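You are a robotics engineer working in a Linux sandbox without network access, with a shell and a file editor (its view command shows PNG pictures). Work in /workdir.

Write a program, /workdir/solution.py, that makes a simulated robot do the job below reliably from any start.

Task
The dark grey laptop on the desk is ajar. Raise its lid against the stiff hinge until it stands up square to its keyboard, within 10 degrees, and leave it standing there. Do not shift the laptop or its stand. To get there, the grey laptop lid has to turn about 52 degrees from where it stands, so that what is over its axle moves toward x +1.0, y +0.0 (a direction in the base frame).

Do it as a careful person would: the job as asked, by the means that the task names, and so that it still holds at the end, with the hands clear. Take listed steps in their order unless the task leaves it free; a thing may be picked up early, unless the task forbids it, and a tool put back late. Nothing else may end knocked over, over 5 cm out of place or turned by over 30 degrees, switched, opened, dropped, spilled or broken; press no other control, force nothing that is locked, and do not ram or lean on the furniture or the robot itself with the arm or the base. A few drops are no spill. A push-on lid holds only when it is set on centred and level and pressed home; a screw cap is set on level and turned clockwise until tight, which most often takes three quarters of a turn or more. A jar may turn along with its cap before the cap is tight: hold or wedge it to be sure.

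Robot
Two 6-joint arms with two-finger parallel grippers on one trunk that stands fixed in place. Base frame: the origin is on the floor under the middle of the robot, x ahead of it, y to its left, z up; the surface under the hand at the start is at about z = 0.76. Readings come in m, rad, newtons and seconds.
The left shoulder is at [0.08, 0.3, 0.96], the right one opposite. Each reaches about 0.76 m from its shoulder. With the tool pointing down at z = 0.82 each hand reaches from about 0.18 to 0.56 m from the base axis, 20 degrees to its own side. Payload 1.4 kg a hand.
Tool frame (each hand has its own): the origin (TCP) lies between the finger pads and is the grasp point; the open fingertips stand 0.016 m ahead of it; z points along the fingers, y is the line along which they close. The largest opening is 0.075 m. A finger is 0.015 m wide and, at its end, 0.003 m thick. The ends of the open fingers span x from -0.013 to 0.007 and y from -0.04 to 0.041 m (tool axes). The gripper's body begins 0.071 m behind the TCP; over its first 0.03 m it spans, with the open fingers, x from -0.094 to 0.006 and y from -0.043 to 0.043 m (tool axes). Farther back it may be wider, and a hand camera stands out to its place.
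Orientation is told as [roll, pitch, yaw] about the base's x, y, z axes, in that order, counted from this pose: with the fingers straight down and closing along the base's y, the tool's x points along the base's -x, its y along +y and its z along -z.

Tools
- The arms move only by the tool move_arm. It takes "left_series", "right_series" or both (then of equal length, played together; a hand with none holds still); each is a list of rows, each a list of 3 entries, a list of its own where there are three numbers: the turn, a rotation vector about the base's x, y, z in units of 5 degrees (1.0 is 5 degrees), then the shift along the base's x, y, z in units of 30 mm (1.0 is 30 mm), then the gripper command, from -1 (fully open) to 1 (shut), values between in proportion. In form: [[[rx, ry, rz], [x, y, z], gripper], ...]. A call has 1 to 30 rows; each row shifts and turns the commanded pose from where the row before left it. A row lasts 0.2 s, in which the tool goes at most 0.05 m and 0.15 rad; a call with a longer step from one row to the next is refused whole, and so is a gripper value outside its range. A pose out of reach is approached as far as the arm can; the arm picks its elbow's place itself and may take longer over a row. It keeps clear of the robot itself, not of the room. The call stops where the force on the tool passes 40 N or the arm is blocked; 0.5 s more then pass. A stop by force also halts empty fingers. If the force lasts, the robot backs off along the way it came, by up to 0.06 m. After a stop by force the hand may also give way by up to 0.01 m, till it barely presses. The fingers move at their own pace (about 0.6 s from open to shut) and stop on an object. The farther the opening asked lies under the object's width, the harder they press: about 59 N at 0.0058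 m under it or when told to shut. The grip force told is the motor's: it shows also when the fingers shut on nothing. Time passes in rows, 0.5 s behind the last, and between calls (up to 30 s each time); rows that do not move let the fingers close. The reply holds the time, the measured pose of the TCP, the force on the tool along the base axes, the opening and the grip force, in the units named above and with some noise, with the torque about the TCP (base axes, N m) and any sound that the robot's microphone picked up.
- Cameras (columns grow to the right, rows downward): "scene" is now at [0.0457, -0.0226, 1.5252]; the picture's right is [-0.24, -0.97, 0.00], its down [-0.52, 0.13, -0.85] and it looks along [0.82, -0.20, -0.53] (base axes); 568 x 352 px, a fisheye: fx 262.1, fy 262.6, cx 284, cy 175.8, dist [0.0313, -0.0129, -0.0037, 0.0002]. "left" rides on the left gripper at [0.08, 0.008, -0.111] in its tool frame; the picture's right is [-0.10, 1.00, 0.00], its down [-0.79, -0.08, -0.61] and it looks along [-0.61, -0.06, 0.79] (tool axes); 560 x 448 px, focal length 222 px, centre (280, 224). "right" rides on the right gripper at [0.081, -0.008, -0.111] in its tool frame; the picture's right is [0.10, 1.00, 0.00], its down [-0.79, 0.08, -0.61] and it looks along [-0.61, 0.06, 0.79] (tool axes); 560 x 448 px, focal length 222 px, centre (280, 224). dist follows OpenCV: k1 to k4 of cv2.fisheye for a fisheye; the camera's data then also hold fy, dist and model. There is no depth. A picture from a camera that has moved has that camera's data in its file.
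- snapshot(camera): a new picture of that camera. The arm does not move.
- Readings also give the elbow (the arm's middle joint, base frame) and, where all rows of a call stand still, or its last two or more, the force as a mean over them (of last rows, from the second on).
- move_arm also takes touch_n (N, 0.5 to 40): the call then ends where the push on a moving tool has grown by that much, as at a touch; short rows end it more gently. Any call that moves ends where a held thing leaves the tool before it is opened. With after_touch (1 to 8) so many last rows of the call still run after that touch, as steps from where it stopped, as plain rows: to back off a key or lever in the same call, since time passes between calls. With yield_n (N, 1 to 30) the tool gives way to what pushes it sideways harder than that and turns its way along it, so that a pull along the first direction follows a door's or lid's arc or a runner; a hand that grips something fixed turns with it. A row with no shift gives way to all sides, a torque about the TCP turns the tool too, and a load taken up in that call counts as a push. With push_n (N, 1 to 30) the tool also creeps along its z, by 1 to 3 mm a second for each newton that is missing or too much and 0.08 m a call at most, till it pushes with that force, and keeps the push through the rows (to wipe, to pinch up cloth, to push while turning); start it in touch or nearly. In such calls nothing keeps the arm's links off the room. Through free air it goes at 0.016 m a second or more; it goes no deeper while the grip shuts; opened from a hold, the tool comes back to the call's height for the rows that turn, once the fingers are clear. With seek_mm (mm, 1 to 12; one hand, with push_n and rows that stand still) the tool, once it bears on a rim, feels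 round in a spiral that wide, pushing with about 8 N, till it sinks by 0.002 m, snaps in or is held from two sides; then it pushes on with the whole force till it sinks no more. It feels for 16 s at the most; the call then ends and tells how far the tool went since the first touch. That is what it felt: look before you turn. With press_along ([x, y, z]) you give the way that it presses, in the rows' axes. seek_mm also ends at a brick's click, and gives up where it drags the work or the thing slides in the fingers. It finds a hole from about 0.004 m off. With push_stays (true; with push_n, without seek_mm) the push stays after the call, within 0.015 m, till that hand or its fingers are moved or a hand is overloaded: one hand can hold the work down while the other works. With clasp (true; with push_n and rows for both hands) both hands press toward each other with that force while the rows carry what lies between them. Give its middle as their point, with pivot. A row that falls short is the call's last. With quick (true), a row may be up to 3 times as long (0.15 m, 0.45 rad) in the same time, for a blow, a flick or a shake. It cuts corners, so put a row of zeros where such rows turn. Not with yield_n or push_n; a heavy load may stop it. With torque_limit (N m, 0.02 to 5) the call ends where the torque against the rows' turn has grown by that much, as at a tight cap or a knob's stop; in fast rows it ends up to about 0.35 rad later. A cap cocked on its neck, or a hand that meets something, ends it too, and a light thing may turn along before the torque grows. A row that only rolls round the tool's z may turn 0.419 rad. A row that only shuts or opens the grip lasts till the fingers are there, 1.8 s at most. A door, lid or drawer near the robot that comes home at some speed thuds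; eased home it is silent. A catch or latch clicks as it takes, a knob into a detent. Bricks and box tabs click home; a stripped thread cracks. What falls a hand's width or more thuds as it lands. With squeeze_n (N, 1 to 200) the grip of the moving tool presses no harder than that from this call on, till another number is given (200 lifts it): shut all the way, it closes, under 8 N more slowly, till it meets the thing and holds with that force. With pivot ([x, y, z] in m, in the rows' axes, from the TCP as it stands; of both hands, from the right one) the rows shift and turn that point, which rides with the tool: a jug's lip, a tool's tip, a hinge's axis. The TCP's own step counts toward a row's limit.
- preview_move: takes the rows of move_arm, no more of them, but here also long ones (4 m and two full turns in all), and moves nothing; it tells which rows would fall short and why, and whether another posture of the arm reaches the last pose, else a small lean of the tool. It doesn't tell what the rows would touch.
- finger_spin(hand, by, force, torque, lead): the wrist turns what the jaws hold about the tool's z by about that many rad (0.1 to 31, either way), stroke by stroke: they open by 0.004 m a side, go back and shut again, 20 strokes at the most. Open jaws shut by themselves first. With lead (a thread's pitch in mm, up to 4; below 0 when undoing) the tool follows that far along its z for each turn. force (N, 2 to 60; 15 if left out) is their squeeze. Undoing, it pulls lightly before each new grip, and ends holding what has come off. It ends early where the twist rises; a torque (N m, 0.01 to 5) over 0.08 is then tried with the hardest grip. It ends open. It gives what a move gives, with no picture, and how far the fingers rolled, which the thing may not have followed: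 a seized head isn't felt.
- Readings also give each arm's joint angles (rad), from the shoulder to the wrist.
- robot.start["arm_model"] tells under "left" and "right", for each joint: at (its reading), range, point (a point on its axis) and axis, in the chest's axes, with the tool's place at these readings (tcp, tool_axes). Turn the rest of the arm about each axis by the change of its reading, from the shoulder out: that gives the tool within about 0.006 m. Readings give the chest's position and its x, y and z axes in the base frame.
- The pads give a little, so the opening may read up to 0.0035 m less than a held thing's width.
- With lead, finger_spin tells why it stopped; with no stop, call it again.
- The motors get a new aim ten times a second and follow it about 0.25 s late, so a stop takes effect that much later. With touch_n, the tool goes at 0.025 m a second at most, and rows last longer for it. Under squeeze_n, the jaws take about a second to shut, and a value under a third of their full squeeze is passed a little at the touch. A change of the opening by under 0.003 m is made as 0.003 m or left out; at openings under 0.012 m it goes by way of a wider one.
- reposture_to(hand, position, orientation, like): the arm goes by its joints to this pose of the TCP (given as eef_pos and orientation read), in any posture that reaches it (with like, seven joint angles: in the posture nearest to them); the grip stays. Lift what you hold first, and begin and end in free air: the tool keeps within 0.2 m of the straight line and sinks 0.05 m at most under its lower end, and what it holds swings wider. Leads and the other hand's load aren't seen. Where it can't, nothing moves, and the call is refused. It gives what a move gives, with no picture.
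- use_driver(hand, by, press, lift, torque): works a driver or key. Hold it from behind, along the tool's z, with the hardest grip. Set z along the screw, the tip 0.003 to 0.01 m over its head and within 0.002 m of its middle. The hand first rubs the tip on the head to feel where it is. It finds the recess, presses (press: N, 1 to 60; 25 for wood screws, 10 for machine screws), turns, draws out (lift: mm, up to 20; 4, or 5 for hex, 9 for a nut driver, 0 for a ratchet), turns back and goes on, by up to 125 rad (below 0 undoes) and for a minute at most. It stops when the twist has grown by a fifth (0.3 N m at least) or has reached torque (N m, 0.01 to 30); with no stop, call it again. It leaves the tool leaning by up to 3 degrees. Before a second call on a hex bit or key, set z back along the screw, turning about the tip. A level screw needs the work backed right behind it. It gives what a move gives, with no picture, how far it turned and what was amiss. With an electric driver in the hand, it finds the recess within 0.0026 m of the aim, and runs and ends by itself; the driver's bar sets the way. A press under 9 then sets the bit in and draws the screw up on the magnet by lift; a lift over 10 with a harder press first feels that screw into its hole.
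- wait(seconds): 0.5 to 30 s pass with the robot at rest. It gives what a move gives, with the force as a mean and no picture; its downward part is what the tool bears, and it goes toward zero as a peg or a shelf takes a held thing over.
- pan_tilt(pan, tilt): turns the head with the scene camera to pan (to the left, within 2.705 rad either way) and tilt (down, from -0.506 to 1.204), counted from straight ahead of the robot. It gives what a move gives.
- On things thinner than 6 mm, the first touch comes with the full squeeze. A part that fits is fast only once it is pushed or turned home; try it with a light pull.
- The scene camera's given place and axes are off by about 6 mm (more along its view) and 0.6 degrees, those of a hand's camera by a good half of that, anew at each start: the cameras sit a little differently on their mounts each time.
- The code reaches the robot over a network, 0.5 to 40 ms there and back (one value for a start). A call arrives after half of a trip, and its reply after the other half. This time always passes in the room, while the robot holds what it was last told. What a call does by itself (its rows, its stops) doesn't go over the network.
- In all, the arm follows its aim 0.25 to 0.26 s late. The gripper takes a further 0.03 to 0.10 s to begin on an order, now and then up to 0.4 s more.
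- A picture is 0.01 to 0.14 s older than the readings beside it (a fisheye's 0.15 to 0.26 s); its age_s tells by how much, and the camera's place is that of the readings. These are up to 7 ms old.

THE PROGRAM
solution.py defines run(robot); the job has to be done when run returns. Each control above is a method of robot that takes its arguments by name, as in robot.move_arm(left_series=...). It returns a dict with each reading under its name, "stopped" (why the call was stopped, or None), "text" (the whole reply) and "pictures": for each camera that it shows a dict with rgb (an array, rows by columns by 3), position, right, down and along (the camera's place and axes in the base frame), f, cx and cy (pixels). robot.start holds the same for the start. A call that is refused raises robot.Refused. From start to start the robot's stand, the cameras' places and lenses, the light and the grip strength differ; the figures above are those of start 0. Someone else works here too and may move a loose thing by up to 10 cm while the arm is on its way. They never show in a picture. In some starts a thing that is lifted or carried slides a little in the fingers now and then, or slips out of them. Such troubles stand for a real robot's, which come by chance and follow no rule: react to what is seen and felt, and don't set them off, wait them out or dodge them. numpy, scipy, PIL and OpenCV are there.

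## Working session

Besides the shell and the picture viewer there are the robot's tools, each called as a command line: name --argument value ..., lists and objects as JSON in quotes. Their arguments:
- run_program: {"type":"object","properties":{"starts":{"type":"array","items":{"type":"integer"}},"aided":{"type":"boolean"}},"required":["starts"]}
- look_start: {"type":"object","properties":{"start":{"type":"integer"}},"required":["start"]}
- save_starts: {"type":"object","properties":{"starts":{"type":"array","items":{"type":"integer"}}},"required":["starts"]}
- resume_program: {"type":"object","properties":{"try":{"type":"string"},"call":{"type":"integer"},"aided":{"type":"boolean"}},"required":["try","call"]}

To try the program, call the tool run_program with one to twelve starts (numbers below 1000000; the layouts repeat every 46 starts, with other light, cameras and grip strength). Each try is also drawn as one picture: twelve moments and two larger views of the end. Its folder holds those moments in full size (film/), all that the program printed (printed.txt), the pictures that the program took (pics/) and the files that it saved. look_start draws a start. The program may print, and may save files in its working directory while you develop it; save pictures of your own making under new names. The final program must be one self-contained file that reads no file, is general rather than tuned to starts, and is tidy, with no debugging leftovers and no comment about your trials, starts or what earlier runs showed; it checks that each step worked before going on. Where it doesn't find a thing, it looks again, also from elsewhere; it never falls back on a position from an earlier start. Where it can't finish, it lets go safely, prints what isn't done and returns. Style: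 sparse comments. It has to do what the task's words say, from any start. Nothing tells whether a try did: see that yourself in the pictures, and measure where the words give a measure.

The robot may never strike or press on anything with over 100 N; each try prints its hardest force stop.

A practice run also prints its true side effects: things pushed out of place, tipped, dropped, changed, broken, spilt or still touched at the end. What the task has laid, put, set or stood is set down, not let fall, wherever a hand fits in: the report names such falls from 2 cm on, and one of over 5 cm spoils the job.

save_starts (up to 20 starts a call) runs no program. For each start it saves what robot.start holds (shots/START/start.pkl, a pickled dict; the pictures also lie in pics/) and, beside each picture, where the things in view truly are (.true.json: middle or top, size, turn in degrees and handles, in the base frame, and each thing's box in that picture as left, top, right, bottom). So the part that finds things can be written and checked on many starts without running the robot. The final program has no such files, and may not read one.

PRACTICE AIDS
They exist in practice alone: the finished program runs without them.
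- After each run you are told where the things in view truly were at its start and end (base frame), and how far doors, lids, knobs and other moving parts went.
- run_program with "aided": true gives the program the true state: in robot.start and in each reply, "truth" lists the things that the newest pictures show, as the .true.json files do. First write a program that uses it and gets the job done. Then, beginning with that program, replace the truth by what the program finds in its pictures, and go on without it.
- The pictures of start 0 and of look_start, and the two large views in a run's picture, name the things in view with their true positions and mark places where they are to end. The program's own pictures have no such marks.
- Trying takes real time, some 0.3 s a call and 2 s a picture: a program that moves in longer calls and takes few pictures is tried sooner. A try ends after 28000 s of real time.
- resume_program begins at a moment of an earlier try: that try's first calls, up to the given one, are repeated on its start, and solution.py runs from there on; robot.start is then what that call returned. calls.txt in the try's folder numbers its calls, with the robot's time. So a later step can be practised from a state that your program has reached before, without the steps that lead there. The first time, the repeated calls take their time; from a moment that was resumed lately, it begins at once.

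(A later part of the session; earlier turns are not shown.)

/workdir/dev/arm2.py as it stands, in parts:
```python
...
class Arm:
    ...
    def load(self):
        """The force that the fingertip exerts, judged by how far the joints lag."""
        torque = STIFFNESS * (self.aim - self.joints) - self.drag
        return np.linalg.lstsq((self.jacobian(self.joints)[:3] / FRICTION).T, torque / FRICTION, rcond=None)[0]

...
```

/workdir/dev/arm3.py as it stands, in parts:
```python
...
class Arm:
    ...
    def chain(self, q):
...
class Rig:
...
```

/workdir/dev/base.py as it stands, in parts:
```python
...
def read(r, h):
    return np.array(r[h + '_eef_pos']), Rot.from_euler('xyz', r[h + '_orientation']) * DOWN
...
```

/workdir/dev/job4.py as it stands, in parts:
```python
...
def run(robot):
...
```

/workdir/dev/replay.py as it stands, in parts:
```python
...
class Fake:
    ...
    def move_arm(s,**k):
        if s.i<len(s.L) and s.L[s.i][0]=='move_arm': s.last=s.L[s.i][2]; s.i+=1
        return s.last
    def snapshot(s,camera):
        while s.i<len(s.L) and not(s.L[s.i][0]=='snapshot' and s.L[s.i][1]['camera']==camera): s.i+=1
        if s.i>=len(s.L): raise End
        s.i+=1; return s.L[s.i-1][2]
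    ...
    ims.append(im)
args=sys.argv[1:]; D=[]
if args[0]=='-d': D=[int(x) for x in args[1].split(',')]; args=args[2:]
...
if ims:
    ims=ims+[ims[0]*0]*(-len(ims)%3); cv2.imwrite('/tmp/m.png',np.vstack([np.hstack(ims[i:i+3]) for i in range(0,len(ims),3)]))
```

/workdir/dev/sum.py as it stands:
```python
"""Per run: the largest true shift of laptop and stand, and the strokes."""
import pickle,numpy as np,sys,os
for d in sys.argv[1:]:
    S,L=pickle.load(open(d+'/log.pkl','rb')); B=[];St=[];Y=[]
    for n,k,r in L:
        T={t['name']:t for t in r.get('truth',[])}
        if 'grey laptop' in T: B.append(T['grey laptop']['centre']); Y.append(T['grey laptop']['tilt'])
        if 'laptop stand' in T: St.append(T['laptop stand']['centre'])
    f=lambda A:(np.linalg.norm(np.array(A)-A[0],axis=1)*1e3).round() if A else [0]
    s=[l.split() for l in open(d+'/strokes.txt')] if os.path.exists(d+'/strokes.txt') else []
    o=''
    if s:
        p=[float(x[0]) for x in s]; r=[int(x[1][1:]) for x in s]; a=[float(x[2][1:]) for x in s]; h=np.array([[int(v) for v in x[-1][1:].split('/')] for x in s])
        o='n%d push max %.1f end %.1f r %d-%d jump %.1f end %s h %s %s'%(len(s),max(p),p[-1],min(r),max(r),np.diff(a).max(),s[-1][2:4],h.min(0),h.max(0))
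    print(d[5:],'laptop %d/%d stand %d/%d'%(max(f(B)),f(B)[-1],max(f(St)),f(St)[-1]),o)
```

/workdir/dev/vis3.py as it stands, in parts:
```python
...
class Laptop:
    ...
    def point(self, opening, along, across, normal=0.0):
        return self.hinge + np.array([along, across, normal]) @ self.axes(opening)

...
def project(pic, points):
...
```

run_program --starts '[6,11,12,13,14,15]' --aided true

```text
start 6: the program ran to its end; ended at 232 s after 146 calls; force stops 0; side effects: none; picture: runs/027_start6/film.png
truly, at the start (base frame, m): grey laptop lid middle [0.718, 0.044, 0.898], turned to 38.0 degrees (shut 0.0, open 100.0); mouse pad middle [0.578, -0.278, 0.762], turned -98.0 degrees; computer mouse middle [0.615, -0.317, 0.781], turned -100.0 degrees; fineliner pen middle [0.671, 0.398, 0.841], turned -145.0 degrees; fineliner pen middle [0.685, 0.386, 0.85], turned -109.0 degrees; fineliner pen middle [0.703, 0.387, 0.841], turned -73.0 degrees; fineliner pen middle [0.686, 0.443, 0.85], turned 107.0 degrees; pen cup middle [0.695, 0.414, 0.807], turned -90.0 degrees; fineliner pen middle [0.725, 0.414, 0.847], turned -1.0 degrees; notepad middle [0.782, 0.29, 0.763], turned -96.0 degrees; grey laptop middle [0.738, 0.043, 0.827], turned -92.0 degrees; laptop stand middle [0.728, 0.044, 0.809], turned -92.0 degrees; laptop charging plug middle [0.831, 0.188, 0.882], turned -92.0 degrees
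truly, at the end (base frame, m): grey laptop lid middle [0.792, 0.033, 0.962], turned to 93.4 degrees (shut 0.0, open 100.0); mouse pad middle [0.578, -0.278, 0.762], turned -98.0 degrees; computer mouse middle [0.615, -0.317, 0.781], turned -100.0 degrees; fineliner pen middle [0.666, 0.414, 0.844], turned 179.0 degrees; fineliner pen middle [0.671, 0.398, 0.841], turned -145.0 degrees; fineliner pen middle [0.685, 0.386, 0.85], turned -109.0 degrees; fineliner pen middle [0.671, 0.432, 0.847], turned 143.0 degrees; fineliner pen middle [0.703, 0.387, 0.841], turned -73.0 degrees; fineliner pen middle [0.686, 0.443, 0.85], turned 107.0 degrees; fineliner pen middle [0.719, 0.396, 0.85], turned -37.0 degrees; fineliner pen middle [0.704, 0.441, 0.841], turned 71.0 degrees; fineliner pen middle [0.725, 0.414, 0.847], turned -1.0 degrees; fineliner pen middle [0.719, 0.431, 0.844], turned 35.0 degrees; pen cup middle [0.695, 0.414, 0.807], turned -90.0 degrees; grey laptop power key middle [0.806, -0.12, 0.859], slid to -0.0 (shut 0.0, open 0.002); notepad middle [0.782, 0.29, 0.763], turned -96.0 degrees
truly, parts that move: grey laptop lid turns from 0 (shut) to 100 (open) degrees: 38 at the start, 37.6 to 93.4 on the way, 93.4 at the end; grey laptop power key slides from 0 (shut) to 2 (open) mm: -0 at the start, -0 to -0 on the way, -0 at the end
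scene [0.812 0.031 0.859] [-2.3 22.5 37.9  0.1] 0.88
look l 0.86 miss [ 0. -0.  1.] [-5.3 -0.8  0.6] [-16.  -8.  14.]
look r 0.78 miss [-1. -0. -2.] [ 3.3 -0.4 -1.8] [-15. -23. -15.]
look r 0.96 miss [-1. -0. -0.] [ 2.7 -0.3 -1.8] [ 1.  6. -3.]
hold [-18.   1.   7.] [-3.  4.  7.] [3. 5. 5.] [5. 5. 4.] 
look l 0.77 miss [-1. -0. -2.] [-4.9 -0.8  0.3] [0. 0. 1.]
touch 181 36.7
Letting go: the holding fingers are not seated on the laptop.
scene [0.813 0.031 0.858] [-2.4 22.4 74.6 -0.1] 0.93
look l 0.9 miss [-0.  0. -0.] [-5.6 -1.2  0.6] [-14.  -8.  10.]
look r 0.9 miss [-2.  1. -3.] [ 3.9 -0.6 -2. ] [-13. -22. -18.]
look r 0.93 miss [-0. -0. -1.] [ 3.7 -0.4 -1.9] [0. 4. 0.]
hold [-18.  -0.   8.] [0. 6. 8.] [10. 10.  7.] [13.  8.  6.] 
look l 0.83 miss [-1.  2. -0.] [-5.7 -1.4  0.4] [ 2.  1. -2.]
touch 187 73.3
Letting go: the holding fingers are not seated on the laptop.
scene [0.821 0.03  0.859] [ 0.8 22.3 74.4 -0.6] 0.92
look l 0.49 miss [-1. -1.  1.]
look l 0.93 miss [ 0. -0.  0.] [-5.6 -0.4  0.6] [-14. -12.  11.]
look r 0.91 miss [-0. -1. -1.] [ 3.4 -0.9 -2.1] [ -9. -24. -18.]
look r 0.95 miss [-1. -2. -0.] [ 3.2 -0.9 -2.1] [ 1.  5. -3.]
hold [-17.  -1.   6.] [5. 5. 6.] [15.  8.  6.] Letting go: the holding fingers are not seated on the laptop.
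scene [0.816 0.025 0.857] [-2.  22.2 73.9 -0.4] 0.92
look l 0.9 miss [-1. -0.  1.] [-5.9 -1.6  0.7] [-11.  -5.   9.]
look r 0.89 miss [ 0. -0. -0.] [ 3.6 -0.1 -2.1] [-12. -20. -15.]
look r 0.92 miss [-3. -2. -0.] [ 3.5  0.1 -2.2] [ 0.  3. -3.]
hold [-17.  -2.   6.] [2. 3. 6.] [7. 5. 5.] [8. 5. 4.] 
look l 0.81 miss [-2.  1.  0.] [-6.  -1.6  0.7] [ 1.  1. -2.]
touch 187 72.5
scene [0.825 0.021 0.856] [-1.4 22.  92.  -0.2] 0.95
Done: the lid stands at 92 degrees.

start 11: the program ran to its end; ended at 108 s after 64 calls; force stops 0; side effects: none; picture: runs/027_start11/film.png
truly, at the start (base frame, m): grey laptop lid middle [0.718, -0.006, 0.898], turned to 38.0 degrees (shut 0.0, open 100.0); mouse pad middle [0.578, -0.328, 0.762], turned -98.0 degrees; computer mouse middle [0.615, -0.367, 0.781], turned -100.0 degrees; fineliner pen middle [0.671, 0.348, 0.841], turned -145.0 degrees; fineliner pen middle [0.671, 0.382, 0.847], turned 143.0 degrees; fineliner pen middle [0.685, 0.336, 0.85], turned -109.0 degrees; fineliner pen middle [0.686, 0.393, 0.85], turned 107.0 degrees; fineliner pen middle [0.703, 0.337, 0.841], turned -73.0 degrees; pen cup middle [0.695, 0.364, 0.807], turned -90.0 degrees; fineliner pen middle [0.719, 0.381, 0.844], turned 35.0 degrees; fineliner pen middle [0.725, 0.364, 0.847], turned -1.0 degrees; notepad middle [0.782, 0.24, 0.763], turned -96.0 degrees; headset middle [0.731, 0.58, 0.781], turned -80.0 degrees; round speaker middle [0.805, 0.435, 0.78], turned -90.0 degrees
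truly, at the end (base frame, m): grey laptop lid middle [0.777, -0.008, 0.96], turned to 90.8 degrees (shut 0.0, open 100.0); mouse pad middle [0.578, -0.328, 0.762], turned -98.0 degrees; fineliner pen middle [0.666, 0.364, 0.844], turned 179.0 degrees; fineliner pen middle [0.671, 0.348, 0.841], turned -145.0 degrees; computer mouse middle [0.615, -0.367, 0.781], turned -100.0 degrees; fineliner pen middle [0.685, 0.336, 0.85], turned -109.0 degrees; fineliner pen middle [0.671, 0.382, 0.847], turned 143.0 degrees; fineliner pen middle [0.686, 0.393, 0.85], turned 107.0 degrees; fineliner pen middle [0.703, 0.337, 0.841], turned -73.0 degrees; fineliner pen middle [0.719, 0.346, 0.85], turned -37.0 degrees; fineliner pen middle [0.704, 0.391, 0.841], turned 71.0 degrees; fineliner pen middle [0.725, 0.364, 0.847], turned -1.0 degrees; fineliner pen middle [0.719, 0.381, 0.844], turned 35.0 degrees; pen cup middle [0.695, 0.364, 0.807], turned -90.0 degrees; grey laptop power key middle [0.791, -0.161, 0.859], slid to -0.0 (shut 0.0, open 0.002); notepad middle [0.782, 0.24, 0.763], turned -96.0 degrees
truly, parts that move: grey laptop lid turns from 0 (shut) to 100 (open) degrees: 38 at the start, 37.7 to 90.8 on the way, 90.8 at the end; grey laptop power key slides from 0 (shut) to 2 (open) mm: -0 at the start, -0 to -0 on the way, -0 at the end
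scene [0.82  0.002 0.861] [-2.2 22.6 37.7  0.3] 0.91
look l 0.8 miss [ 0.  0. -1.] [ 1.8  0.  -1.9] [ -1.  18. -12.]
look r 0.81 miss [-1.  0. -1.] [4.4 2.1 2.4] [  3.   6. -20.]
look r 0.98 miss [-1. -1.  1.] [4.3 2.6 2.7] [ 3. -3. -4.]
hold [-16.  -1.   3.] [-4.  1.  3.] [-1.  1.  1.] [ 1. -0. -1.] 
look l 0.8 miss [0. 1. 0.] [ 2.  -0.5 -2.1] [ 1. -1.  1.]
touch 182 37.3
scene [0.82  0.002 0.858] [-2.3 22.4 89.7  0.5] 0.83
Done: the lid stands at 90 degrees.

start 12: the program ran to its end; ended at 94 s after 60 calls; force stops 0; side effects: none; picture: runs/027_start12/film.png
truly, at the start (base frame, m): grey laptop lid middle [0.718, 0.044, 0.898], turned to 38.0 degrees (shut 0.0, open 100.0); mouse pad middle [0.578, -0.278, 0.762], turned -98.0 degrees; computer mouse middle [0.615, -0.317, 0.781], turned -100.0 degrees; fineliner pen middle [0.666, 0.414, 0.844], turned 179.0 degrees; fineliner pen middle [0.671, 0.432, 0.847], turned 143.0 degrees; fineliner pen middle [0.686, 0.443, 0.85], turned 107.0 degrees; pen cup middle [0.695, 0.414, 0.807], turned -90.0 degrees; fineliner pen middle [0.719, 0.396, 0.85], turned -37.0 degrees; fineliner pen middle [0.704, 0.441, 0.841], turned 71.0 degrees; fineliner pen middle [0.725, 0.414, 0.847], turned -1.0 degrees; fineliner pen middle [0.719, 0.431, 0.844], turned 35.0 degrees; notepad middle [0.782, 0.29, 0.763], turned -96.0 degrees; grey laptop middle [0.738, 0.043, 0.827], turned -92.0 degrees; laptop stand middle [0.728, 0.044, 0.809], turned -92.0 degrees; laptop charging plug middle [0.831, 0.188, 0.882], turned -92.0 degrees
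truly, at the end (base frame, m): grey laptop lid middle [0.776, 0.042, 0.96], turned to 90.5 degrees (shut 0.0, open 100.0); mouse pad middle [0.578, -0.278, 0.762], turned -98.0 degrees; computer mouse middle [0.615, -0.317, 0.781], turned -100.0 degrees; fineliner pen middle [0.671, 0.398, 0.841], turned -145.0 degrees; fineliner pen middle [0.666, 0.414, 0.844], turned 179.0 degrees; fineliner pen middle [0.685, 0.386, 0.85], turned -109.0 degrees; fineliner pen middle [0.671, 0.432, 0.847], turned 143.0 degrees; fineliner pen middle [0.703, 0.387, 0.841], turned -73.0 degrees; fineliner pen middle [0.686, 0.443, 0.85], turned 107.0 degrees; fineliner pen middle [0.719, 0.396, 0.85], turned -37.0 degrees; fineliner pen middle [0.704, 0.441, 0.841], turned 71.0 degrees; fineliner pen middle [0.725, 0.414, 0.847], turned -1.0 degrees; pen cup middle [0.695, 0.414, 0.807], turned -90.0 degrees; fineliner pen middle [0.719, 0.431, 0.844], turned 35.0 degrees; notepad middle [0.782, 0.29, 0.763], turned -96.0 degrees; grey laptop power key middle [0.791, -0.111, 0.859], slid to -0.0 (shut 0.0, open 0.002)
truly, parts that move: grey laptop lid turns from 0 (shut) to 100 (open) degrees: 38 at the start, 37.7 to 90.5 on the way, 90.5 at the end; grey laptop power key slides from 0 (shut) to 2 (open) mm: -0 at the start, -0 to -0 on the way, -0 at the end
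scene [0.807 0.033 0.855] [-2.1 22.3 38.1  0. ] 0.93
look l 0.9 miss [-1. -2.  0.] [ 1.9  0.3 -1.3] [-13.  -6. -15.]
look r 0.76 miss [-1.  0. -2.] [ 6.4 -1.5  0.8] [-11. -23. -33.]
look r 0.98 miss [-1. -1.  1.] [ 6.2 -1.6  0.6] [-1.  7. -1.]
hold [-14.   0.   2.] [1. 2. 2.] [4. 3. 1.] [ 6.  3. -1.] 
look l 0.75 miss [-0.  1.  0.] [ 2.   0.1 -1.3] [-0.  2.  4.]
touch 183 38.6
scene [0.807 0.033 0.852] [-2.1 22.1 89.7 -0. ] 0.88
Done: the lid stands at 90 degrees.

start 13: the program ran to its end; ended at 96 s after 61 calls; force stops 0; side effects: none; picture: runs/027_start13/film.png
truly, at the start (base frame, m): grey laptop lid middle [0.718, -0.056, 0.898], turned to 38.0 degrees (shut 0.0, open 100.0); mouse pad middle [0.578, -0.378, 0.762], turned -98.0 degrees; fineliner pen middle [0.666, 0.314, 0.844], turned 179.0 degrees; fineliner pen middle [0.671, 0.298, 0.841], turned -145.0 degrees; fineliner pen middle [0.671, 0.332, 0.847], turned 143.0 degrees; fineliner pen middle [0.685, 0.286, 0.85], turned -109.0 degrees; fineliner pen middle [0.703, 0.287, 0.841], turned -73.0 degrees; pen cup middle [0.695, 0.314, 0.807], turned -90.0 degrees; fineliner pen middle [0.704, 0.341, 0.841], turned 71.0 degrees; fineliner pen middle [0.719, 0.296, 0.85], turned -37.0 degrees; fineliner pen middle [0.719, 0.331, 0.844], turned 35.0 degrees; fineliner pen middle [0.725, 0.314, 0.847], turned -1.0 degrees; headset middle [0.731, 0.53, 0.781], turned -80.0 degrees; notepad middle [0.782, 0.19, 0.763], turned -96.0 degrees; grey laptop middle [0.738, -0.057, 0.827], turned -92.0 degrees; round speaker middle [0.805, 0.385, 0.78], turned -90.0 degrees
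truly, at the end (base frame, m): grey laptop lid middle [0.78, -0.058, 0.962], turned to 92.8 degrees (shut 0.0, open 100.0); fineliner pen middle [0.666, 0.314, 0.844], turned 179.0 degrees; fineliner pen middle [0.671, 0.332, 0.847], turned 143.0 degrees; fineliner pen middle [0.671, 0.298, 0.841], turned -145.0 degrees; fineliner pen middle [0.685, 0.286, 0.85], turned -109.0 degrees; mouse pad middle [0.578, -0.378, 0.762], turned -98.0 degrees; fineliner pen middle [0.686, 0.343, 0.85], turned 107.0 degrees; fineliner pen middle [0.703, 0.287, 0.841], turned -73.0 degrees; computer mouse middle [0.615, -0.417, 0.781], turned -100.0 degrees; fineliner pen middle [0.704, 0.341, 0.841], turned 71.0 degrees; fineliner pen middle [0.719, 0.296, 0.85], turned -37.0 degrees; fineliner pen middle [0.719, 0.331, 0.844], turned 35.0 degrees; fineliner pen middle [0.725, 0.314, 0.847], turned -1.0 degrees; pen cup middle [0.695, 0.314, 0.807], turned -90.0 degrees; headset middle [0.731, 0.53, 0.781], turned -80.0 degrees; grey laptop middle [0.738, -0.057, 0.827], turned -92.0 degrees
truly, parts that move: grey laptop lid turns from 0 (shut) to 100 (open) degrees: 38 at the start, 37.6 to 92.9 on the way, 92.8 at the end
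scene [ 0.817 -0.062  0.849] [-2.  22.6 38.   0.2] 0.91
look l 0.84 miss [-1.  0. -1.] [-0.9 -0.5 -2.4] [-8. -0. -9.]
look r 0.77 miss [ 1.  0. -0.] [-2.8 -2.  -1.9] [ -9. -11.  -3.]
look l 0.92 miss [ 0.  2. -0.] [-0.9  0.3 -2.3] [ 2.  4. -2.]
hold [-19.   1.   9.] [-4. -1.  9.] [ 2. -3.  8.] [ 2. -3.  8.] 
look r 0.84 miss [-2. -1. -1.] [-2.3 -1.5 -2.6] [ 1. -0. -7.]
touch 181 34.7
scene [ 0.819 -0.063  0.844] [-2.1 22.3 92.5  0.1] 0.95
Done: the lid stands at 92 degrees.

start 14: the program ran to its end; ended at 92 s after 59 calls; force stops 0; side effects: none; picture: runs/027_start14/film.png
truly, at the start (base frame, m): grey laptop lid middle [0.718, -0.006, 0.898], turned to 38.0 degrees (shut 0.0, open 100.0); mouse pad middle [0.578, -0.328, 0.762], turned -98.0 degrees; computer mouse middle [0.615, -0.367, 0.781], turned -100.0 degrees; fineliner pen middle [0.666, 0.364, 0.844], turned 179.0 degrees; fineliner pen middle [0.671, 0.348, 0.841], turned -145.0 degrees; fineliner pen middle [0.671, 0.382, 0.847], turned 143.0 degrees; fineliner pen middle [0.685, 0.336, 0.85], turned -109.0 degrees; fineliner pen middle [0.703, 0.337, 0.841], turned -73.0 degrees; pen cup middle [0.695, 0.364, 0.807], turned -90.0 degrees; fineliner pen middle [0.719, 0.381, 0.844], turned 35.0 degrees; fineliner pen middle [0.725, 0.364, 0.847], turned -1.0 degrees; notepad middle [0.782, 0.24, 0.763], turned -96.0 degrees; grey laptop power key middle [0.792, -0.161, 0.86], slid to -0.0 (shut 0.0, open 0.002); headset middle [0.731, 0.58, 0.781], turned -80.0 degrees; round speaker middle [0.805, 0.435, 0.78], turned -90.0 degrees
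truly, at the end (base frame, m): grey laptop lid middle [0.778, -0.008, 0.961], turned to 92.2 degrees (shut 0.0, open 100.0); mouse pad middle [0.578, -0.328, 0.762], turned -98.0 degrees; computer mouse middle [0.615, -0.367, 0.781], turned -100.0 degrees; fineliner pen middle [0.666, 0.364, 0.844], turned 179.0 degrees; fineliner pen middle [0.671, 0.348, 0.841], turned -145.0 degrees; fineliner pen middle [0.671, 0.382, 0.847], turned 143.0 degrees; fineliner pen middle [0.685, 0.336, 0.85], turned -109.0 degrees; fineliner pen middle [0.686, 0.393, 0.85], turned 107.0 degrees; fineliner pen middle [0.703, 0.337, 0.841], turned -73.0 degrees; fineliner pen middle [0.719, 0.346, 0.85], turned -37.0 degrees; fineliner pen middle [0.704, 0.391, 0.841], turned 71.0 degrees; fineliner pen middle [0.725, 0.364, 0.847], turned -1.0 degrees; fineliner pen middle [0.719, 0.381, 0.844], turned 35.0 degrees; pen cup middle [0.695, 0.364, 0.807], turned -90.0 degrees; notepad middle [0.782, 0.24, 0.763], turned -96.0 degrees; headset middle [0.731, 0.58, 0.781], turned -80.0 degrees
truly, parts that move: grey laptop lid turns from 0 (shut) to 100 (open) degrees: 38 at the start, 37.7 to 92.2 on the way, 92.2 at the end; grey laptop power key slides from 0 (shut) to 2 (open) mm: -0 at the start, -0 to -0 on the way, -0 at the end
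scene [ 0.816 -0.008  0.864] [-2.  22.6 38.   0.2] 0.88
look l 0.82 miss [-0.  1.  2.] [ 1.5 -0.6  3.4] [-3.  4. -5.]
look r 0.79 miss [ 1. -1.  2.] [ 1.7 -1.2  0.1] [-8. -7. -8.]
look l 0.84 miss [-4.  0. -1.] [ 1.2 -0.6  3.7] [ 1.  3. -1.]
hold [-13.   2.   3.] [-3. -0.  4.] [-1. -1.  2.] [ 0. -1.  1.] 
look r 0.84 miss [ 0. -2. -0.] [ 1.7 -1.1 -0.2] [ 1.  4. -1.]
touch 180 36.1
scene [ 0.816 -0.008  0.861] [-1.9 22.4 91.3  0.2] 0.89
Done: the lid stands at 91 degrees.

start 15: the program ran to its end; ended at 119 s after 68 calls; force stops 0; side effects: none; picture: runs/027_start15/film.png
truly, at the start (base frame, m): grey laptop lid middle [0.718, 0.044, 0.898], turned to 38.0 degrees (shut 0.0, open 100.0); mouse pad middle [0.578, -0.278, 0.762], turned -98.0 degrees; computer mouse middle [0.615, -0.317, 0.781], turned -100.0 degrees; fineliner pen middle [0.671, 0.432, 0.847], turned 143.0 degrees; fineliner pen middle [0.686, 0.443, 0.85], turned 107.0 degrees; pen cup middle [0.695, 0.414, 0.807], turned -90.0 degrees; notepad middle [0.782, 0.29, 0.763], turned -96.0 degrees; grey laptop middle [0.738, 0.043, 0.827], turned -92.0 degrees; grey laptop power key middle [0.792, -0.111, 0.86], slid to -0.0 (shut 0.0, open 0.002); laptop stand middle [0.728, 0.044, 0.809], turned -92.0 degrees
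truly, at the end (base frame, m): grey laptop lid middle [0.764, 0.044, 0.958], turned to 87.8 degrees (shut 0.0, open 100.0); mouse pad middle [0.578, -0.278, 0.762], turned -98.0 degrees; computer mouse middle [0.615, -0.317, 0.781], turned -100.0 degrees; fineliner pen middle [0.666, 0.414, 0.844], turned 179.0 degrees; fineliner pen middle [0.671, 0.398, 0.841], turned -145.0 degrees; fineliner pen middle [0.685, 0.386, 0.85], turned -109.0 degrees; fineliner pen middle [0.671, 0.432, 0.847], turned 143.0 degrees; fineliner pen middle [0.703, 0.387, 0.841], turned -73.0 degrees; fineliner pen middle [0.686, 0.443, 0.85], turned 107.0 degrees; fineliner pen middle [0.719, 0.396, 0.85], turned -37.0 degrees; fineliner pen middle [0.704, 0.441, 0.841], turned 71.0 degrees; fineliner pen middle [0.725, 0.414, 0.847], turned -1.0 degrees; pen cup middle [0.695, 0.414, 0.807], turned -90.0 degrees; fineliner pen middle [0.719, 0.431, 0.844], turned 35.0 degrees; grey laptop power key middle [0.763, -0.111, 0.859], slid to -0.0 (shut 0.0, open 0.002); notepad middle [0.782, 0.29, 0.763], turned -96.0 degrees
truly, parts that move: grey laptop lid turns from 0 (shut) to 100 (open) degrees: 38 at the start, 37.7 to 88.3 on the way, 87.8 at the end; grey laptop power key slides from 0 (shut) to 2 (open) mm: -0 at the start, -0 to -0 on the way, -0 at the end
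scene [0.817 0.03  0.868] [-2.1 22.6 37.9 -0. ] 0.92
look l 0.84 miss [-0.  0. -1.] [-2.6  0.1  1.5] [ -3. -12.  15.]
look r 0.45 miss [-2. -1. -3.]
look r 0.91 miss [0. 1. 3.] [-4.5 -0.2  2.6] [-10. -11.  21.]
look r 0.97 miss [-2. -2. -0.] [-4.6  0.2  2.6] [-2.  3. -8.]
hold [-13.  -0.   1.] [ 1. -0. -1.] [2. 0. 1.] [ 1. -1.  1.] 
look l 0.83 miss [-0. -1.  1.] [-2.3 -0.1  1.4] [ 1.  4. -4.]
touch 182 37.0
scene [0.809 0.025 0.865] [-10.   22.6  86.9  -0.1] 0.91
Done: the lid stands at 87 degrees.
```

```bash
cd /workdir && python3 dev/sum.py runs/027_start*
```

```text
027_start11 laptop 1/0 stand 0/0 n31 push max 13.4 end 9.4 r 179-181 jump 3.3 end ['a88.1', '90.7'] h [-2 -1 -2] [2 1 1]
027_start12 laptop 1/0 stand 0/0 n27 push max 11.4 end 6.9 r 181-184 jump 3.5 end ['a88.6', '90.5'] h [ 5  1 -2] [9 4 1]
027_start13 laptop 0/0 stand 0/0 n28 push max 11.0 end 6.1 r 178-185 jump 4.3 end ['a88.7', '92.8'] h [ 2 -4  7] [ 6 -1  9]
027_start14 laptop 0/0 stand 0/0 n26 push max 9.6 end 5.1 r 180-186 jump 3.3 end ['a88.1', '92.2'] h [-2 -2  1] [3 0 3]
027_start15 laptop 10/10 stand 10/10 n33 push max 15.0 end 11.2 r 180-186 jump 3.6 end ['a87.7', '88.3'] h [ 1 -1  0] [8 1 4]
027_start6 laptop 16/16 stand 12/12 n33 push max 12.0 end 5.5 r 178-195 jump 3.7 end ['a89.6', '93.4'] h [-2  0  0] [19 10  5]
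```

```bash
cd /workdir && cat dev/moves.py; tail -8 runs/027_start15/strokes.txt; python3 dev/moves.py runs/027_start15; echo; sed -n '17,40p' runs/027_start6/strokes.txt;  python3 dev/moves.py runs/027_start6
```

```text
import pickle,numpy as np,sys
S,L=pickle.load(open(sys.argv[1]+'/log.pkl','rb'))
last=None
for i,(n,k,r) in enumerate(L):
    T={t['name']:t for t in r.get('truth',[])}
    if 'grey laptop' in T and 'laptop stand' in T:
        b,s,l=T['grey laptop'],T['laptop stand'],T['grey laptop lid']
        cur=(b['centre'],b['tilt'],b['yaw'],s['centre'][:2],l['pivot'])
        h='left' if 'left_series' in k else 'right'
        if cur!=last: print(i+1,r.get('clock'),*cur,l['now'],h[0],r.get(h+'_eef_pos'),r.get(h+'_wrist_force'))
        last=cur
14.6 r184 a65.5 66.6 0.811 h8/-0/3
14.2 r185 a69.1 70.0 0.811 h8/-1/2
13.6 r186 a72.4 73.1 0.811 h5/-0/4
13.0 r185 a75.6 76.4 0.811 h6/-0/4
12.6 r185 a78.8 79.7 0.811 h7/-1/3
12.1 r184 a82.2 82.7 0.811 h6/1/4
11.5 r185 a85.0 85.5 0.811 h7/0/3
11.2 r185 a87.7 88.3 0.811 h7/0/3
1 1.3 [0.738, 0.043, 0.827] 23 -92.0 [0.728, 0.044] [0.811, 0.041, 0.87] 38.0 r [0.3961, -0.3016, 0.8869] [0.0, 0.2, 0.2]
17 23.5 [0.738, 0.044, 0.827] 23 -92.0 [0.728, 0.044] [0.81, 0.041, 0.87] 38.0 r [0.653, -0.0582, 0.7891] [-7.8, -2.1, 5.9]
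51 85.2 [0.738, 0.044, 0.827] 23 -92.0 [0.728, 0.044] [0.811, 0.041, 0.87] 66.6 l [0.6768, 0.0013, 0.984] [-15.0, 2.9, -6.4]
56 97.1 [0.739, 0.044, 0.827] 23 -92.0 [0.728, 0.044] [0.811, 0.042, 0.87] 82.7 l [0.7187, 0.0009, 1.0141] [-16.6, 2.4, -4.1]
59 103.4 [0.739, 0.044, 0.827] 23 -92.0 [0.729, 0.044] [0.811, 0.042, 0.87] 88.3 l [0.7315, -0.0038, 1.0164] [-6.4, 1.9, 1.9]
60 104.7 [0.731, 0.05, 0.827] 23 -100.0 [0.721, 0.051] [0.802, 0.037, 0.87] 87.9 l [0.7017, -0.0041, 1.0005] [12.1, -4.0, -3.6]

11.8 r179 a54.0 55.4 0.811 h8/4/3
11.5 r179 a56.1 57.9 0.811 h9/4/4
11.5 r180 a59.3 61.1 0.811 h11/6/5
11.0 r181 a62.3 64.2 0.811 h10/4/4
10.6 r183 a66.0 67.8 0.811 h11/5/5
9.9 r184 a69.6 71.9 0.811 h12/5/4
9.3 r185 a73.3 75.9 0.811 h13/6/3
5.0 r186 a75.3 75.7 0.818 h19/10/5
5.0 r185 a73.8 75.4 0.821 h-1/-0/0
5.3 r186 a75.2 76.7 0.822 h-1/-0/0
5.5 r186 a76.7 78.6 0.822 h0/-0/-0
5.7 r188 a78.7 80.6 0.822 h-0/1/1
5.7 r188 a80.5 82.6 0.822 h-2/1/1
5.8 r189 a82.5 85.1 0.822 h-0/1/0
5.8 r192 a84.7 87.6 0.822 h-0/1/0
5.7 r193 a87.3 90.8 0.822 h-1/1/1
5.5 r195 a89.6 93.4 0.822 h-2/1/1
1 1.2 [0.738, 0.043, 0.827] 23 -92.0 [0.728, 0.044] [0.811, 0.041, 0.87] 38.0 r [0.3985, -0.3003, 0.8854] [-0.4, -0.6, 0.5]
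15 22.1 [0.738, 0.044, 0.827] 23 -92.0 [0.728, 0.044] [0.81, 0.041, 0.87] 38.0 r [0.6445, -0.0554, 0.8191] [-3.7, -1.4, 6.2]
24 36.5 [0.738, 0.044, 0.827] 23 -92.0 [0.728, 0.044] [0.811, 0.041, 0.87] 37.8 l [0.6535, 0.0027, 0.8893] [-4.6, 1.6, -8.1]
44 69.5 [0.739, 0.044, 0.827] 23 -92.0 [0.728, 0.044] [0.811, 0.041, 0.87] 67.8 l [0.697, 0.0033, 0.9703] [-15.4, 3.7, -6.8]
51 83.2 [0.738, 0.044, 0.827] 23 -92.0 [0.728, 0.044] [0.811, 0.041, 0.87] 75.8 r [0.6034, -0.0473, 0.8339] [8.6, 1.8, -4.4]
65 104.6 [0.739, 0.044, 0.827] 23 -92.0 [0.728, 0.044] [0.811, 0.041, 0.87] 75.8 r [0.647, -0.0561, 0.8221] [-11.6, -2.9, 3.3]
74 118.8 [0.741, 0.042, 0.827] 23 -91.0 [0.731, 0.043] [0.814, 0.04, 0.87] 75.6 l [0.7105, -0.0042, 0.9901] [-19.2, 6.4, 1.3]
75 120.4 [0.745, 0.038, 0.829] 23 -89.0 [0.731, 0.043] [0.818, 0.039, 0.872] 75.7 l [0.716, -0.0059, 0.9943] [-11.7, 2.5, -1.5]
76 122.2 [0.746, 0.038, 0.829] 23 -89.0 [0.731, 0.043] [0.818, 0.039, 0.872] 75.7 l [0.7124, -0.0096, 0.9831] [-1.2, 0.7, -0.4]
98 156.5 [0.741, 0.037, 0.827] 23 -91.0 [0.731, 0.043] [0.813, 0.035, 0.87] 75.5 r [0.6364, -0.0647, 0.8126] [5.6, 0.5, 5.3]
127 200.5 [0.744, 0.036, 0.827] 23 -91.0 [0.734, 0.042] [0.816, 0.034, 0.87] 75.2 l [0.7112, -0.0121, 0.9897] [-17.8, 6.7, 0.0]
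128 202.1 [0.749, 0.033, 0.827] 23 -91.0 [0.739, 0.039] [0.821, 0.032, 0.87] 75.4 l [0.7164, -0.0137, 0.9916] [-15.8, 3.9, -1.7]
129 203.7 [0.749, 0.033, 0.827] 23 -91.0 [0.739, 0.039] [0.822, 0.032, 0.87] 76.7 l [0.7192, -0.0137, 0.9947] [-17.0, 4.3, -2.3]
134 211.5 [0.75, 0.033, 0.827] 23 -91.0 [0.739, 0.039] [0.822, 0.032, 0.87] 87.6 l [0.7444, -0.0133, 1.015] [-16.2, 4.2, -1.3]
```

```bash
cd /workdir && python3 - <<'E'
import pickle,numpy as np
S,L=pickle.load(open('runs/027_start15/log.pkl','rb'))
for i in range(56,64):
    n,k,r=L[i]
    print(i+1,list(k),r['right_eef_pos'],r['right_wrist_force'],r['right_joint angles'],r['left_eef_pos'],r['left_wrist_force'])
E
cat > dev/seat.py <<'E'
import sys
sys.argv=['x']+sys.argv[1:]
src=open('/workdir/dev/replay.py').read().split("args=sys.argv")[0]; exec(src)
for d in sys.argv[1:]:
    M.clear(); print=lambda *a,**k:0
    try: run(Fake(*pickle.load(open(d+'/log.pkl','rb'))))
    except End: pass
    G=[m for m in M if m[2]>.62]; (pic,hid,*_),l,m=G[4]; side=-1 if G[0][1].y>0 else 1
    c=project(pic,l.point(0,.1965,side*.1,0)).astype(int); x,y=c[0]-35,c[1]-28
    im=(255*(pic['rgb'][:,:,::-1]/255)**.6).astype(np.uint8); im=cv2.resize(im[y:y+56,x:x+70],(420,336),interpolation=cv2.INTER_CUBIC)
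    for a in(.089,.111): cv2.circle(im,tuple(((project(pic,l.point(0,.1965,side*a,-.002))-[x,y])*6).astype(int).tolist()),2,(0,255,0),-1)
    cv2.putText(im,d[5:],(5,20),0,.6,(0,255,255)); ims.append(im)
ims=ims+[ims[0]*0]*(-len(ims)%3); cv2.imwrite('/tmp/m.png',np.vstack([np.hstack(ims[i:i+3]) for i in range(0,len(ims),3)]))
E
python3 dev/seat.py runs/027_start*
```

```text
57 ['left_series', 'right_series'] [0.6281, -0.0587, 0.7831] [2.7, -1.1, 16.6] [0.213, 1.19, 0.0, 1.077, 0.091, 0.984, 0.702] [0.7269, 0.0004, 1.0181] [-19.3, 2.8, -3.4]
58 ['left_series', 'right_series'] [0.6287, -0.0589, 0.7837] [-2.5, -2.7, 17.5] [0.215, 1.19, 0.0, 1.068, 0.108, 0.991, 0.698] [0.7347, -0.0002, 1.0219] [-18.9, 4.6, -3.2]
59 ['left_series', 'right_series'] [0.6346, -0.0565, 0.7897] [-0.3, -0.7, -2.8] [0.218, 1.168, 0.0, 1.126, 0.0, 1.009, 0.712] [0.7315, -0.0038, 1.0164] [-6.4, 1.9, 1.9]
60 ['left_series'] [0.6387, -0.0566, 0.8] [-5.1, -1.6, 0.9] [0.218, 1.154, 0.0, 1.119, 0.003, 1.011, 0.714] [0.7017, -0.0041, 1.0005] [12.1, -4.0, -3.6]
61 ['left_series'] [0.6384, -0.0563, 0.8001] [1.2, -0.8, 0.4] [0.218, 1.154, 0.0, 1.119, 0.005, 1.011, 0.714] [0.6412, 0.0169, 1.0158] [8.7, -3.4, -3.7]
62 ['left_series'] [0.6382, -0.0559, 0.8001] [-0.2, 0.2, -0.4] [0.218, 1.154, 0.0, 1.119, 0.007, 1.011, 0.714] [0.4344, 0.3108, 0.9723] [6.1, 0.6, 2.2]
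63 ['right_series'] [0.6187, -0.0567, 0.8225] [7.7, 1.1, -2.8] [0.227, 1.037, 0.0, 1.237, 0.035, 1.021, 0.716] [0.4344, 0.3108, 0.9721] [3.8, 0.4, 1.2]
64 ['right_series'] [0.5595, -0.0751, 0.8385] [8.8, 2.3, -1.8] [0.218, 0.787, 0.0, 1.642, -0.11, 1.018, 0.7] [0.4344, 0.3108, 0.9721] [4.9, -1.7, 0.1]Traceback (most recent call last):
  File "/workdir/dev/seat.py", line 10, in <module>
    im=(255*(pic['rgb'][:,:,::-1]/255)**.6).astype(np.uint8); im=cv2.resize(im[y:y+56,x:x+70],(420,336),interpolation=cv2.INTER_CUBIC)
                                                                 ~~~~~~~~~~^^^^^^^^^^^^^^^^^^^^^^^^^^^^^^^^^^^^^^^^^^^^^^^^^^^^^^^^^^^
cv2.error: OpenCV(4.12.0) /io/opencv/modules/imgproc/src/resize.cpp:4208: error: (-215:Assertion failed) !ssize.empty() in function 'resize'
```

View /tmp/m.png

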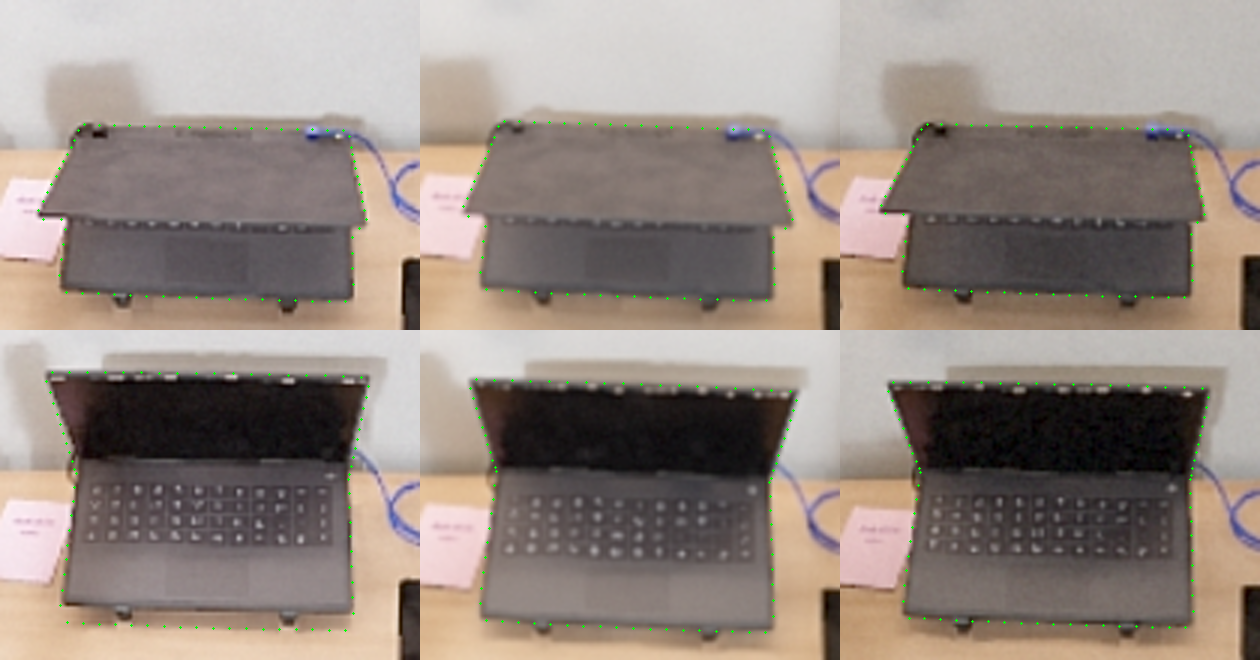

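```bash
cd /workdir && python3 - <<'E'
import pickle,numpy as np
S,L=pickle.load(open('runs/027_start15/log.pkl','rb'))
n,k,r=L[59]; print(np.round([np.r_[a,b] for a,b,c in k['left_series']],3)); print(r['text'][:300]); print([x for x in r if 'left' not in x and 'right' not in x])
open('solution.py','w').write('''
ROWS=%r
def show(r):
    T={t["name"]:t for t in r.get("truth",[])}; b=T.get("grey laptop")
    print(r["clock"],r["left_eef_pos"],r["right_eef_pos"],b and (b["centre"],b["yaw"]))
def run(robot):
    show(robot.start)
    show(robot.move_arm(left_series=ROWS))
'''%k['left_series'])
E
sed -n '57,62p' runs/027_start15/calls.txt | cut -c1-150
```

```text
[[-0.164 -0.372  0.094 -0.28   0.068  0.432]
 [ 0.002 -0.     0.    -0.275 -0.026 -0.119]
 [ 0.002 -0.     0.    -0.275 -0.026 -0.119]
 [ 0.002 -0.     0.    -0.275 -0.025 -0.119]]
clock: 104.7
left_eef_pos: [0.7017, -0.0041, 1.0005]
left_orientation: [-1.654, 0.157, 1.085]
left_wrist_force: [12.1, -4.0, -3.6]
left_ft_torque: [0.06, 0.1, -0.05]
left_grip_width: 0.0
left_gripper_force: 38.9
left_joint angles: [0.354, 1.061, 0.0, 1.225, -0.799, 1.454, 1.738]
left_elbow: [0.295, 
['stopped', 'text', 'clock', 'chest position', 'chest axes', 'head pan, tilt', 'truth', 'pictures']
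57 99.5 s move_arm
58 101.8 s move_arm
59 103.4 s move_arm
60 104.7 s move_arm
61 106.1 s move_arm
62 110.5 s move_arm
```

resume_program --try "027_start15" --call 59 --aided true

```text
start 15: the program ran to its end; ended at 105 s after 1 calls; force stops 0; side effects: grey laptop stand is still touched; grey laptop is still touched; picture: runs/028_start15/film.png
truly, at the start (base frame, m): grey laptop lid middle [0.718, 0.044, 0.898], turned to 38.0 degrees (shut 0.0, open 100.0); mouse pad middle [0.578, -0.278, 0.762], turned -98.0 degrees; computer mouse middle [0.615, -0.317, 0.781], turned -100.0 degrees; fineliner pen middle [0.671, 0.432, 0.847], turned 143.0 degrees; fineliner pen middle [0.686, 0.443, 0.85], turned 107.0 degrees; pen cup middle [0.695, 0.414, 0.807], turned -90.0 degrees; notepad middle [0.782, 0.29, 0.763], turned -96.0 degrees; grey laptop middle [0.738, 0.043, 0.827], turned -92.0 degrees; grey laptop power key middle [0.792, -0.111, 0.86], slid to -0.0 (shut 0.0, open 0.002); laptop stand middle [0.728, 0.044, 0.809], turned -92.0 degrees
truly, at the end (base frame, m): grey laptop lid middle [0.773, 0.043, 0.959], turned to 88.3 degrees (shut 0.0, open 100.0); laptop stand middle [0.729, 0.044, 0.809], turned -92.0 degrees; grey laptop middle [0.739, 0.044, 0.827], turned -92.0 degrees; grey laptop power key middle [0.792, -0.11, 0.859], slid to -0.0 (shut 0.0, open 0.002); network plug middle [0.821, -0.086, 0.883], turned -92.0 degrees; mouse pad middle [0.578, -0.278, 0.762], turned -98.0 degrees; computer mouse middle [0.615, -0.317, 0.781], turned -100.0 degrees; network cable middle [0.839, -0.309, 0.771]; notepad middle [0.782, 0.29, 0.763], turned -96.0 degrees; fineliner pen middle [0.685, 0.386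, 0.85], turned -109.0 degrees; fineliner pen middle [0.703, 0.387, 0.841], turned -73.0 degrees; white chair middle [0.453, -0.112, 0.4], turned -98.0 degrees; fineliner pen middle [0.719, 0.396, 0.85], turned -37.0 degrees; fineliner pen middle [0.671, 0.398, 0.841], turned -145.0 degrees
truly, parts that move: grey laptop lid turns from 0 (shut) to 100 (open) degrees: 38 at the start, 37.7 to 88.3 on the way, 88.3 at the end; grey laptop power key slides from 0 (shut) to 2 (open) mm: -0 at the start, -0 to -0 on the way, -0 at the end
103.4 [0.7315, -0.0039, 1.0166] [0.6344, -0.0564, 0.79] ([0.739, 0.044, 0.827], -92.0)
104.7 [0.7007, -0.005, 1.0017] [0.6344, -0.0565, 0.7899] ([0.739, 0.044, 0.827], -92.0)
```

```bash
cd /workdir && cat > dev/tips.py <<'E'
import sys,types
src=open('/workdir/dev/replay.py').read().split("args=sys.argv")[0]; exec(src)
for d,h,e in [('026_start2','left',-2),('026_start10','left',1),('027_start14','left',3),('027_start13','left',9),('027_start15','right',1),('027_start12','right',2),('027_start11','right',3),('027_start6','right',7)]:
    S,L=pickle.load(open('runs/'+d+'/log.pkl','rb')); rig=Rig(types.SimpleNamespace(start=S)); arm=rig.arms[h=='right']
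    for n,k,r in L:
        if n=='move_arm': rig.reading=r
        if n=='snapshot' and k['camera']==h: break
    pic=r['pictures'][h]; tcp,turn,_,_=arm.chain(arm.joints)
    print(d,h,turn.inv().apply(pic['position']-tcp),pic['f'],pic['cx'],pic['cy'],pic['rgb'].shape)
    P=project(pic,tcp+turn.apply([[x,y,.016] for x in(-.0075,.0075) for y in(-.003,.003)])); c=P.mean(0).astype(int); x,y=c[0]-40,c[1]-25
    im=(255*(pic['rgb'][:,:,::-1]/255)**.6).astype(np.uint8); im=cv2.resize(im[y:y+80,x:x+80],(320,320),interpolation=cv2.INTER_CUBIC)
    for p in P: cv2.circle(im,tuple(((p-[x,y])*4).astype(int).tolist()),2,(0,255,0),-1)
    cv2.putText(im,'%s %s %d'%(d[4:],h,e),(5,20),0,.6,(0,255,255)); ims.append(im)
cv2.imwrite('/tmp/m.png',np.vstack([np.hstack(ims[i:i+4]) for i in (0,4)]))
E
python3 dev/tips.py
```

```text
026_start2 left [ 0.082  0.007 -0.111] 221.9 280.0 224.0 (448, 560, 3)
026_start10 left [ 0.082  0.008 -0.112] 221.9 280.0 224.0 (448, 560, 3)
027_start14 left [ 0.082  0.007 -0.112] 221.9 280.0 224.0 (448, 560, 3)
027_start13 left [ 0.082  0.007 -0.112] 221.9 280.0 224.0 (448, 560, 3)
027_start15 right [ 0.081 -0.006 -0.11 ] 221.9 280.0 224.0 (448, 560, 3)
027_start12 right [ 0.081 -0.007 -0.11 ] 221.9 280.0 224.0 (448, 560, 3)
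027_start11 right [ 0.081 -0.006 -0.11 ] 221.9 280.0 224.0 (448, 560, 3)
027_start6 right [ 0.081 -0.007 -0.11 ] 221.9 280.0 224.0 (448, 560, 3)
```

View /tmp/m.png

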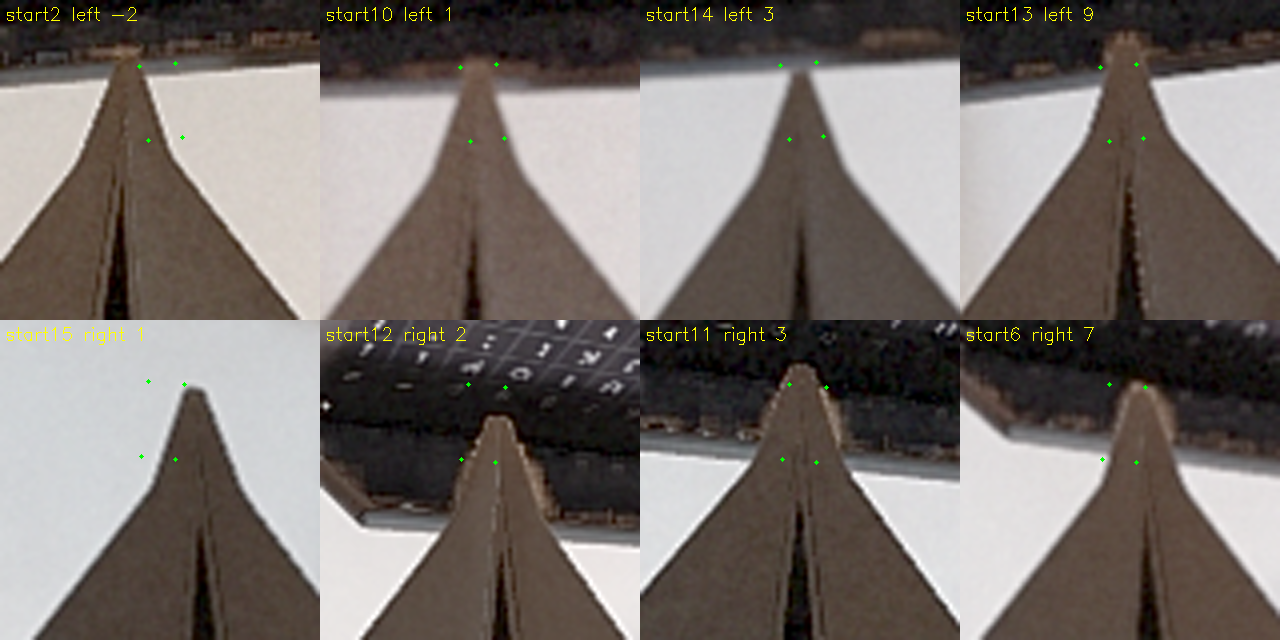

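```bash
cd /workdir && cat > solution.py <<'E'
def run(robot):
    robot.snapshot(camera="right")
E
```

```text
(no output)
```

resume_program --try "027_start6" --call 18

```text
start 6: the program ran to its end; ended at 26 s after 1 calls; force stops 0; side effects: grey laptop is still touched; picture: runs/029_start6/film.png
truly, at the start (base frame, m): grey laptop lid middle [0.718, 0.044, 0.898], turned to 38.0 degrees (shut 0.0, open 100.0); mouse pad middle [0.578, -0.278, 0.762], turned -98.0 degrees; computer mouse middle [0.615, -0.317, 0.781], turned -100.0 degrees; fineliner pen middle [0.671, 0.398, 0.841], turned -145.0 degrees; fineliner pen middle [0.685, 0.386, 0.85], turned -109.0 degrees; fineliner pen middle [0.703, 0.387, 0.841], turned -73.0 degrees; fineliner pen middle [0.686, 0.443, 0.85], turned 107.0 degrees; pen cup middle [0.695, 0.414, 0.807], turned -90.0 degrees; fineliner pen middle [0.725, 0.414, 0.847], turned -1.0 degrees; notepad middle [0.782, 0.29, 0.763], turned -96.0 degrees; grey laptop middle [0.738, 0.043, 0.827], turned -92.0 degrees; laptop stand middle [0.728, 0.044, 0.809], turned -92.0 degrees; laptop charging plug middle [0.831, 0.188, 0.882], turned -92.0 degrees
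truly, at the end (base frame, m): grey laptop lid middle [0.718, 0.044, 0.897], turned to 37.8 degrees (shut 0.0, open 100.0); laptop stand middle [0.728, 0.044, 0.809], turned -92.0 degrees; grey laptop middle [0.738, 0.044, 0.827], turned -92.0 degrees; network plug middle [0.82, -0.087, 0.883], turned -92.0 degrees; mouse pad middle [0.578, -0.278, 0.762], turned -98.0 degrees; fineliner pen middle [0.685, 0.386, 0.85], turned -109.0 degrees; fineliner pen middle [0.703, 0.387, 0.841], turned -73.0 degrees; network cable middle [0.839, -0.309, 0.771]; fineliner pen middle [0.719, 0.396, 0.85], turned -37.0 degrees; fineliner pen middle [0.686, 0.443, 0.85], turned 107.0 degrees; fineliner pen middle [0.725, 0.414, 0.847], turned -1.0 degrees; pen cup middle [0.695, 0.414, 0.807], turned -90.0 degrees; fineliner pen middle [0.704, 0.441, 0.841], turned 71.0 degrees; fineliner pen middle [0.719, 0.431, 0.844], turned 35.0 degrees; notepad middle [0.782, 0.29, 0.763], turned -96.0 degrees; white chair middle [0.453, -0.112, 0.4], turned -98.0 degrees
truly, parts that move: grey laptop lid turns from 0 (shut) to 100 (open) degrees: 38 at the start, 37.8 to 38 on the way, 37.8 at the end
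```

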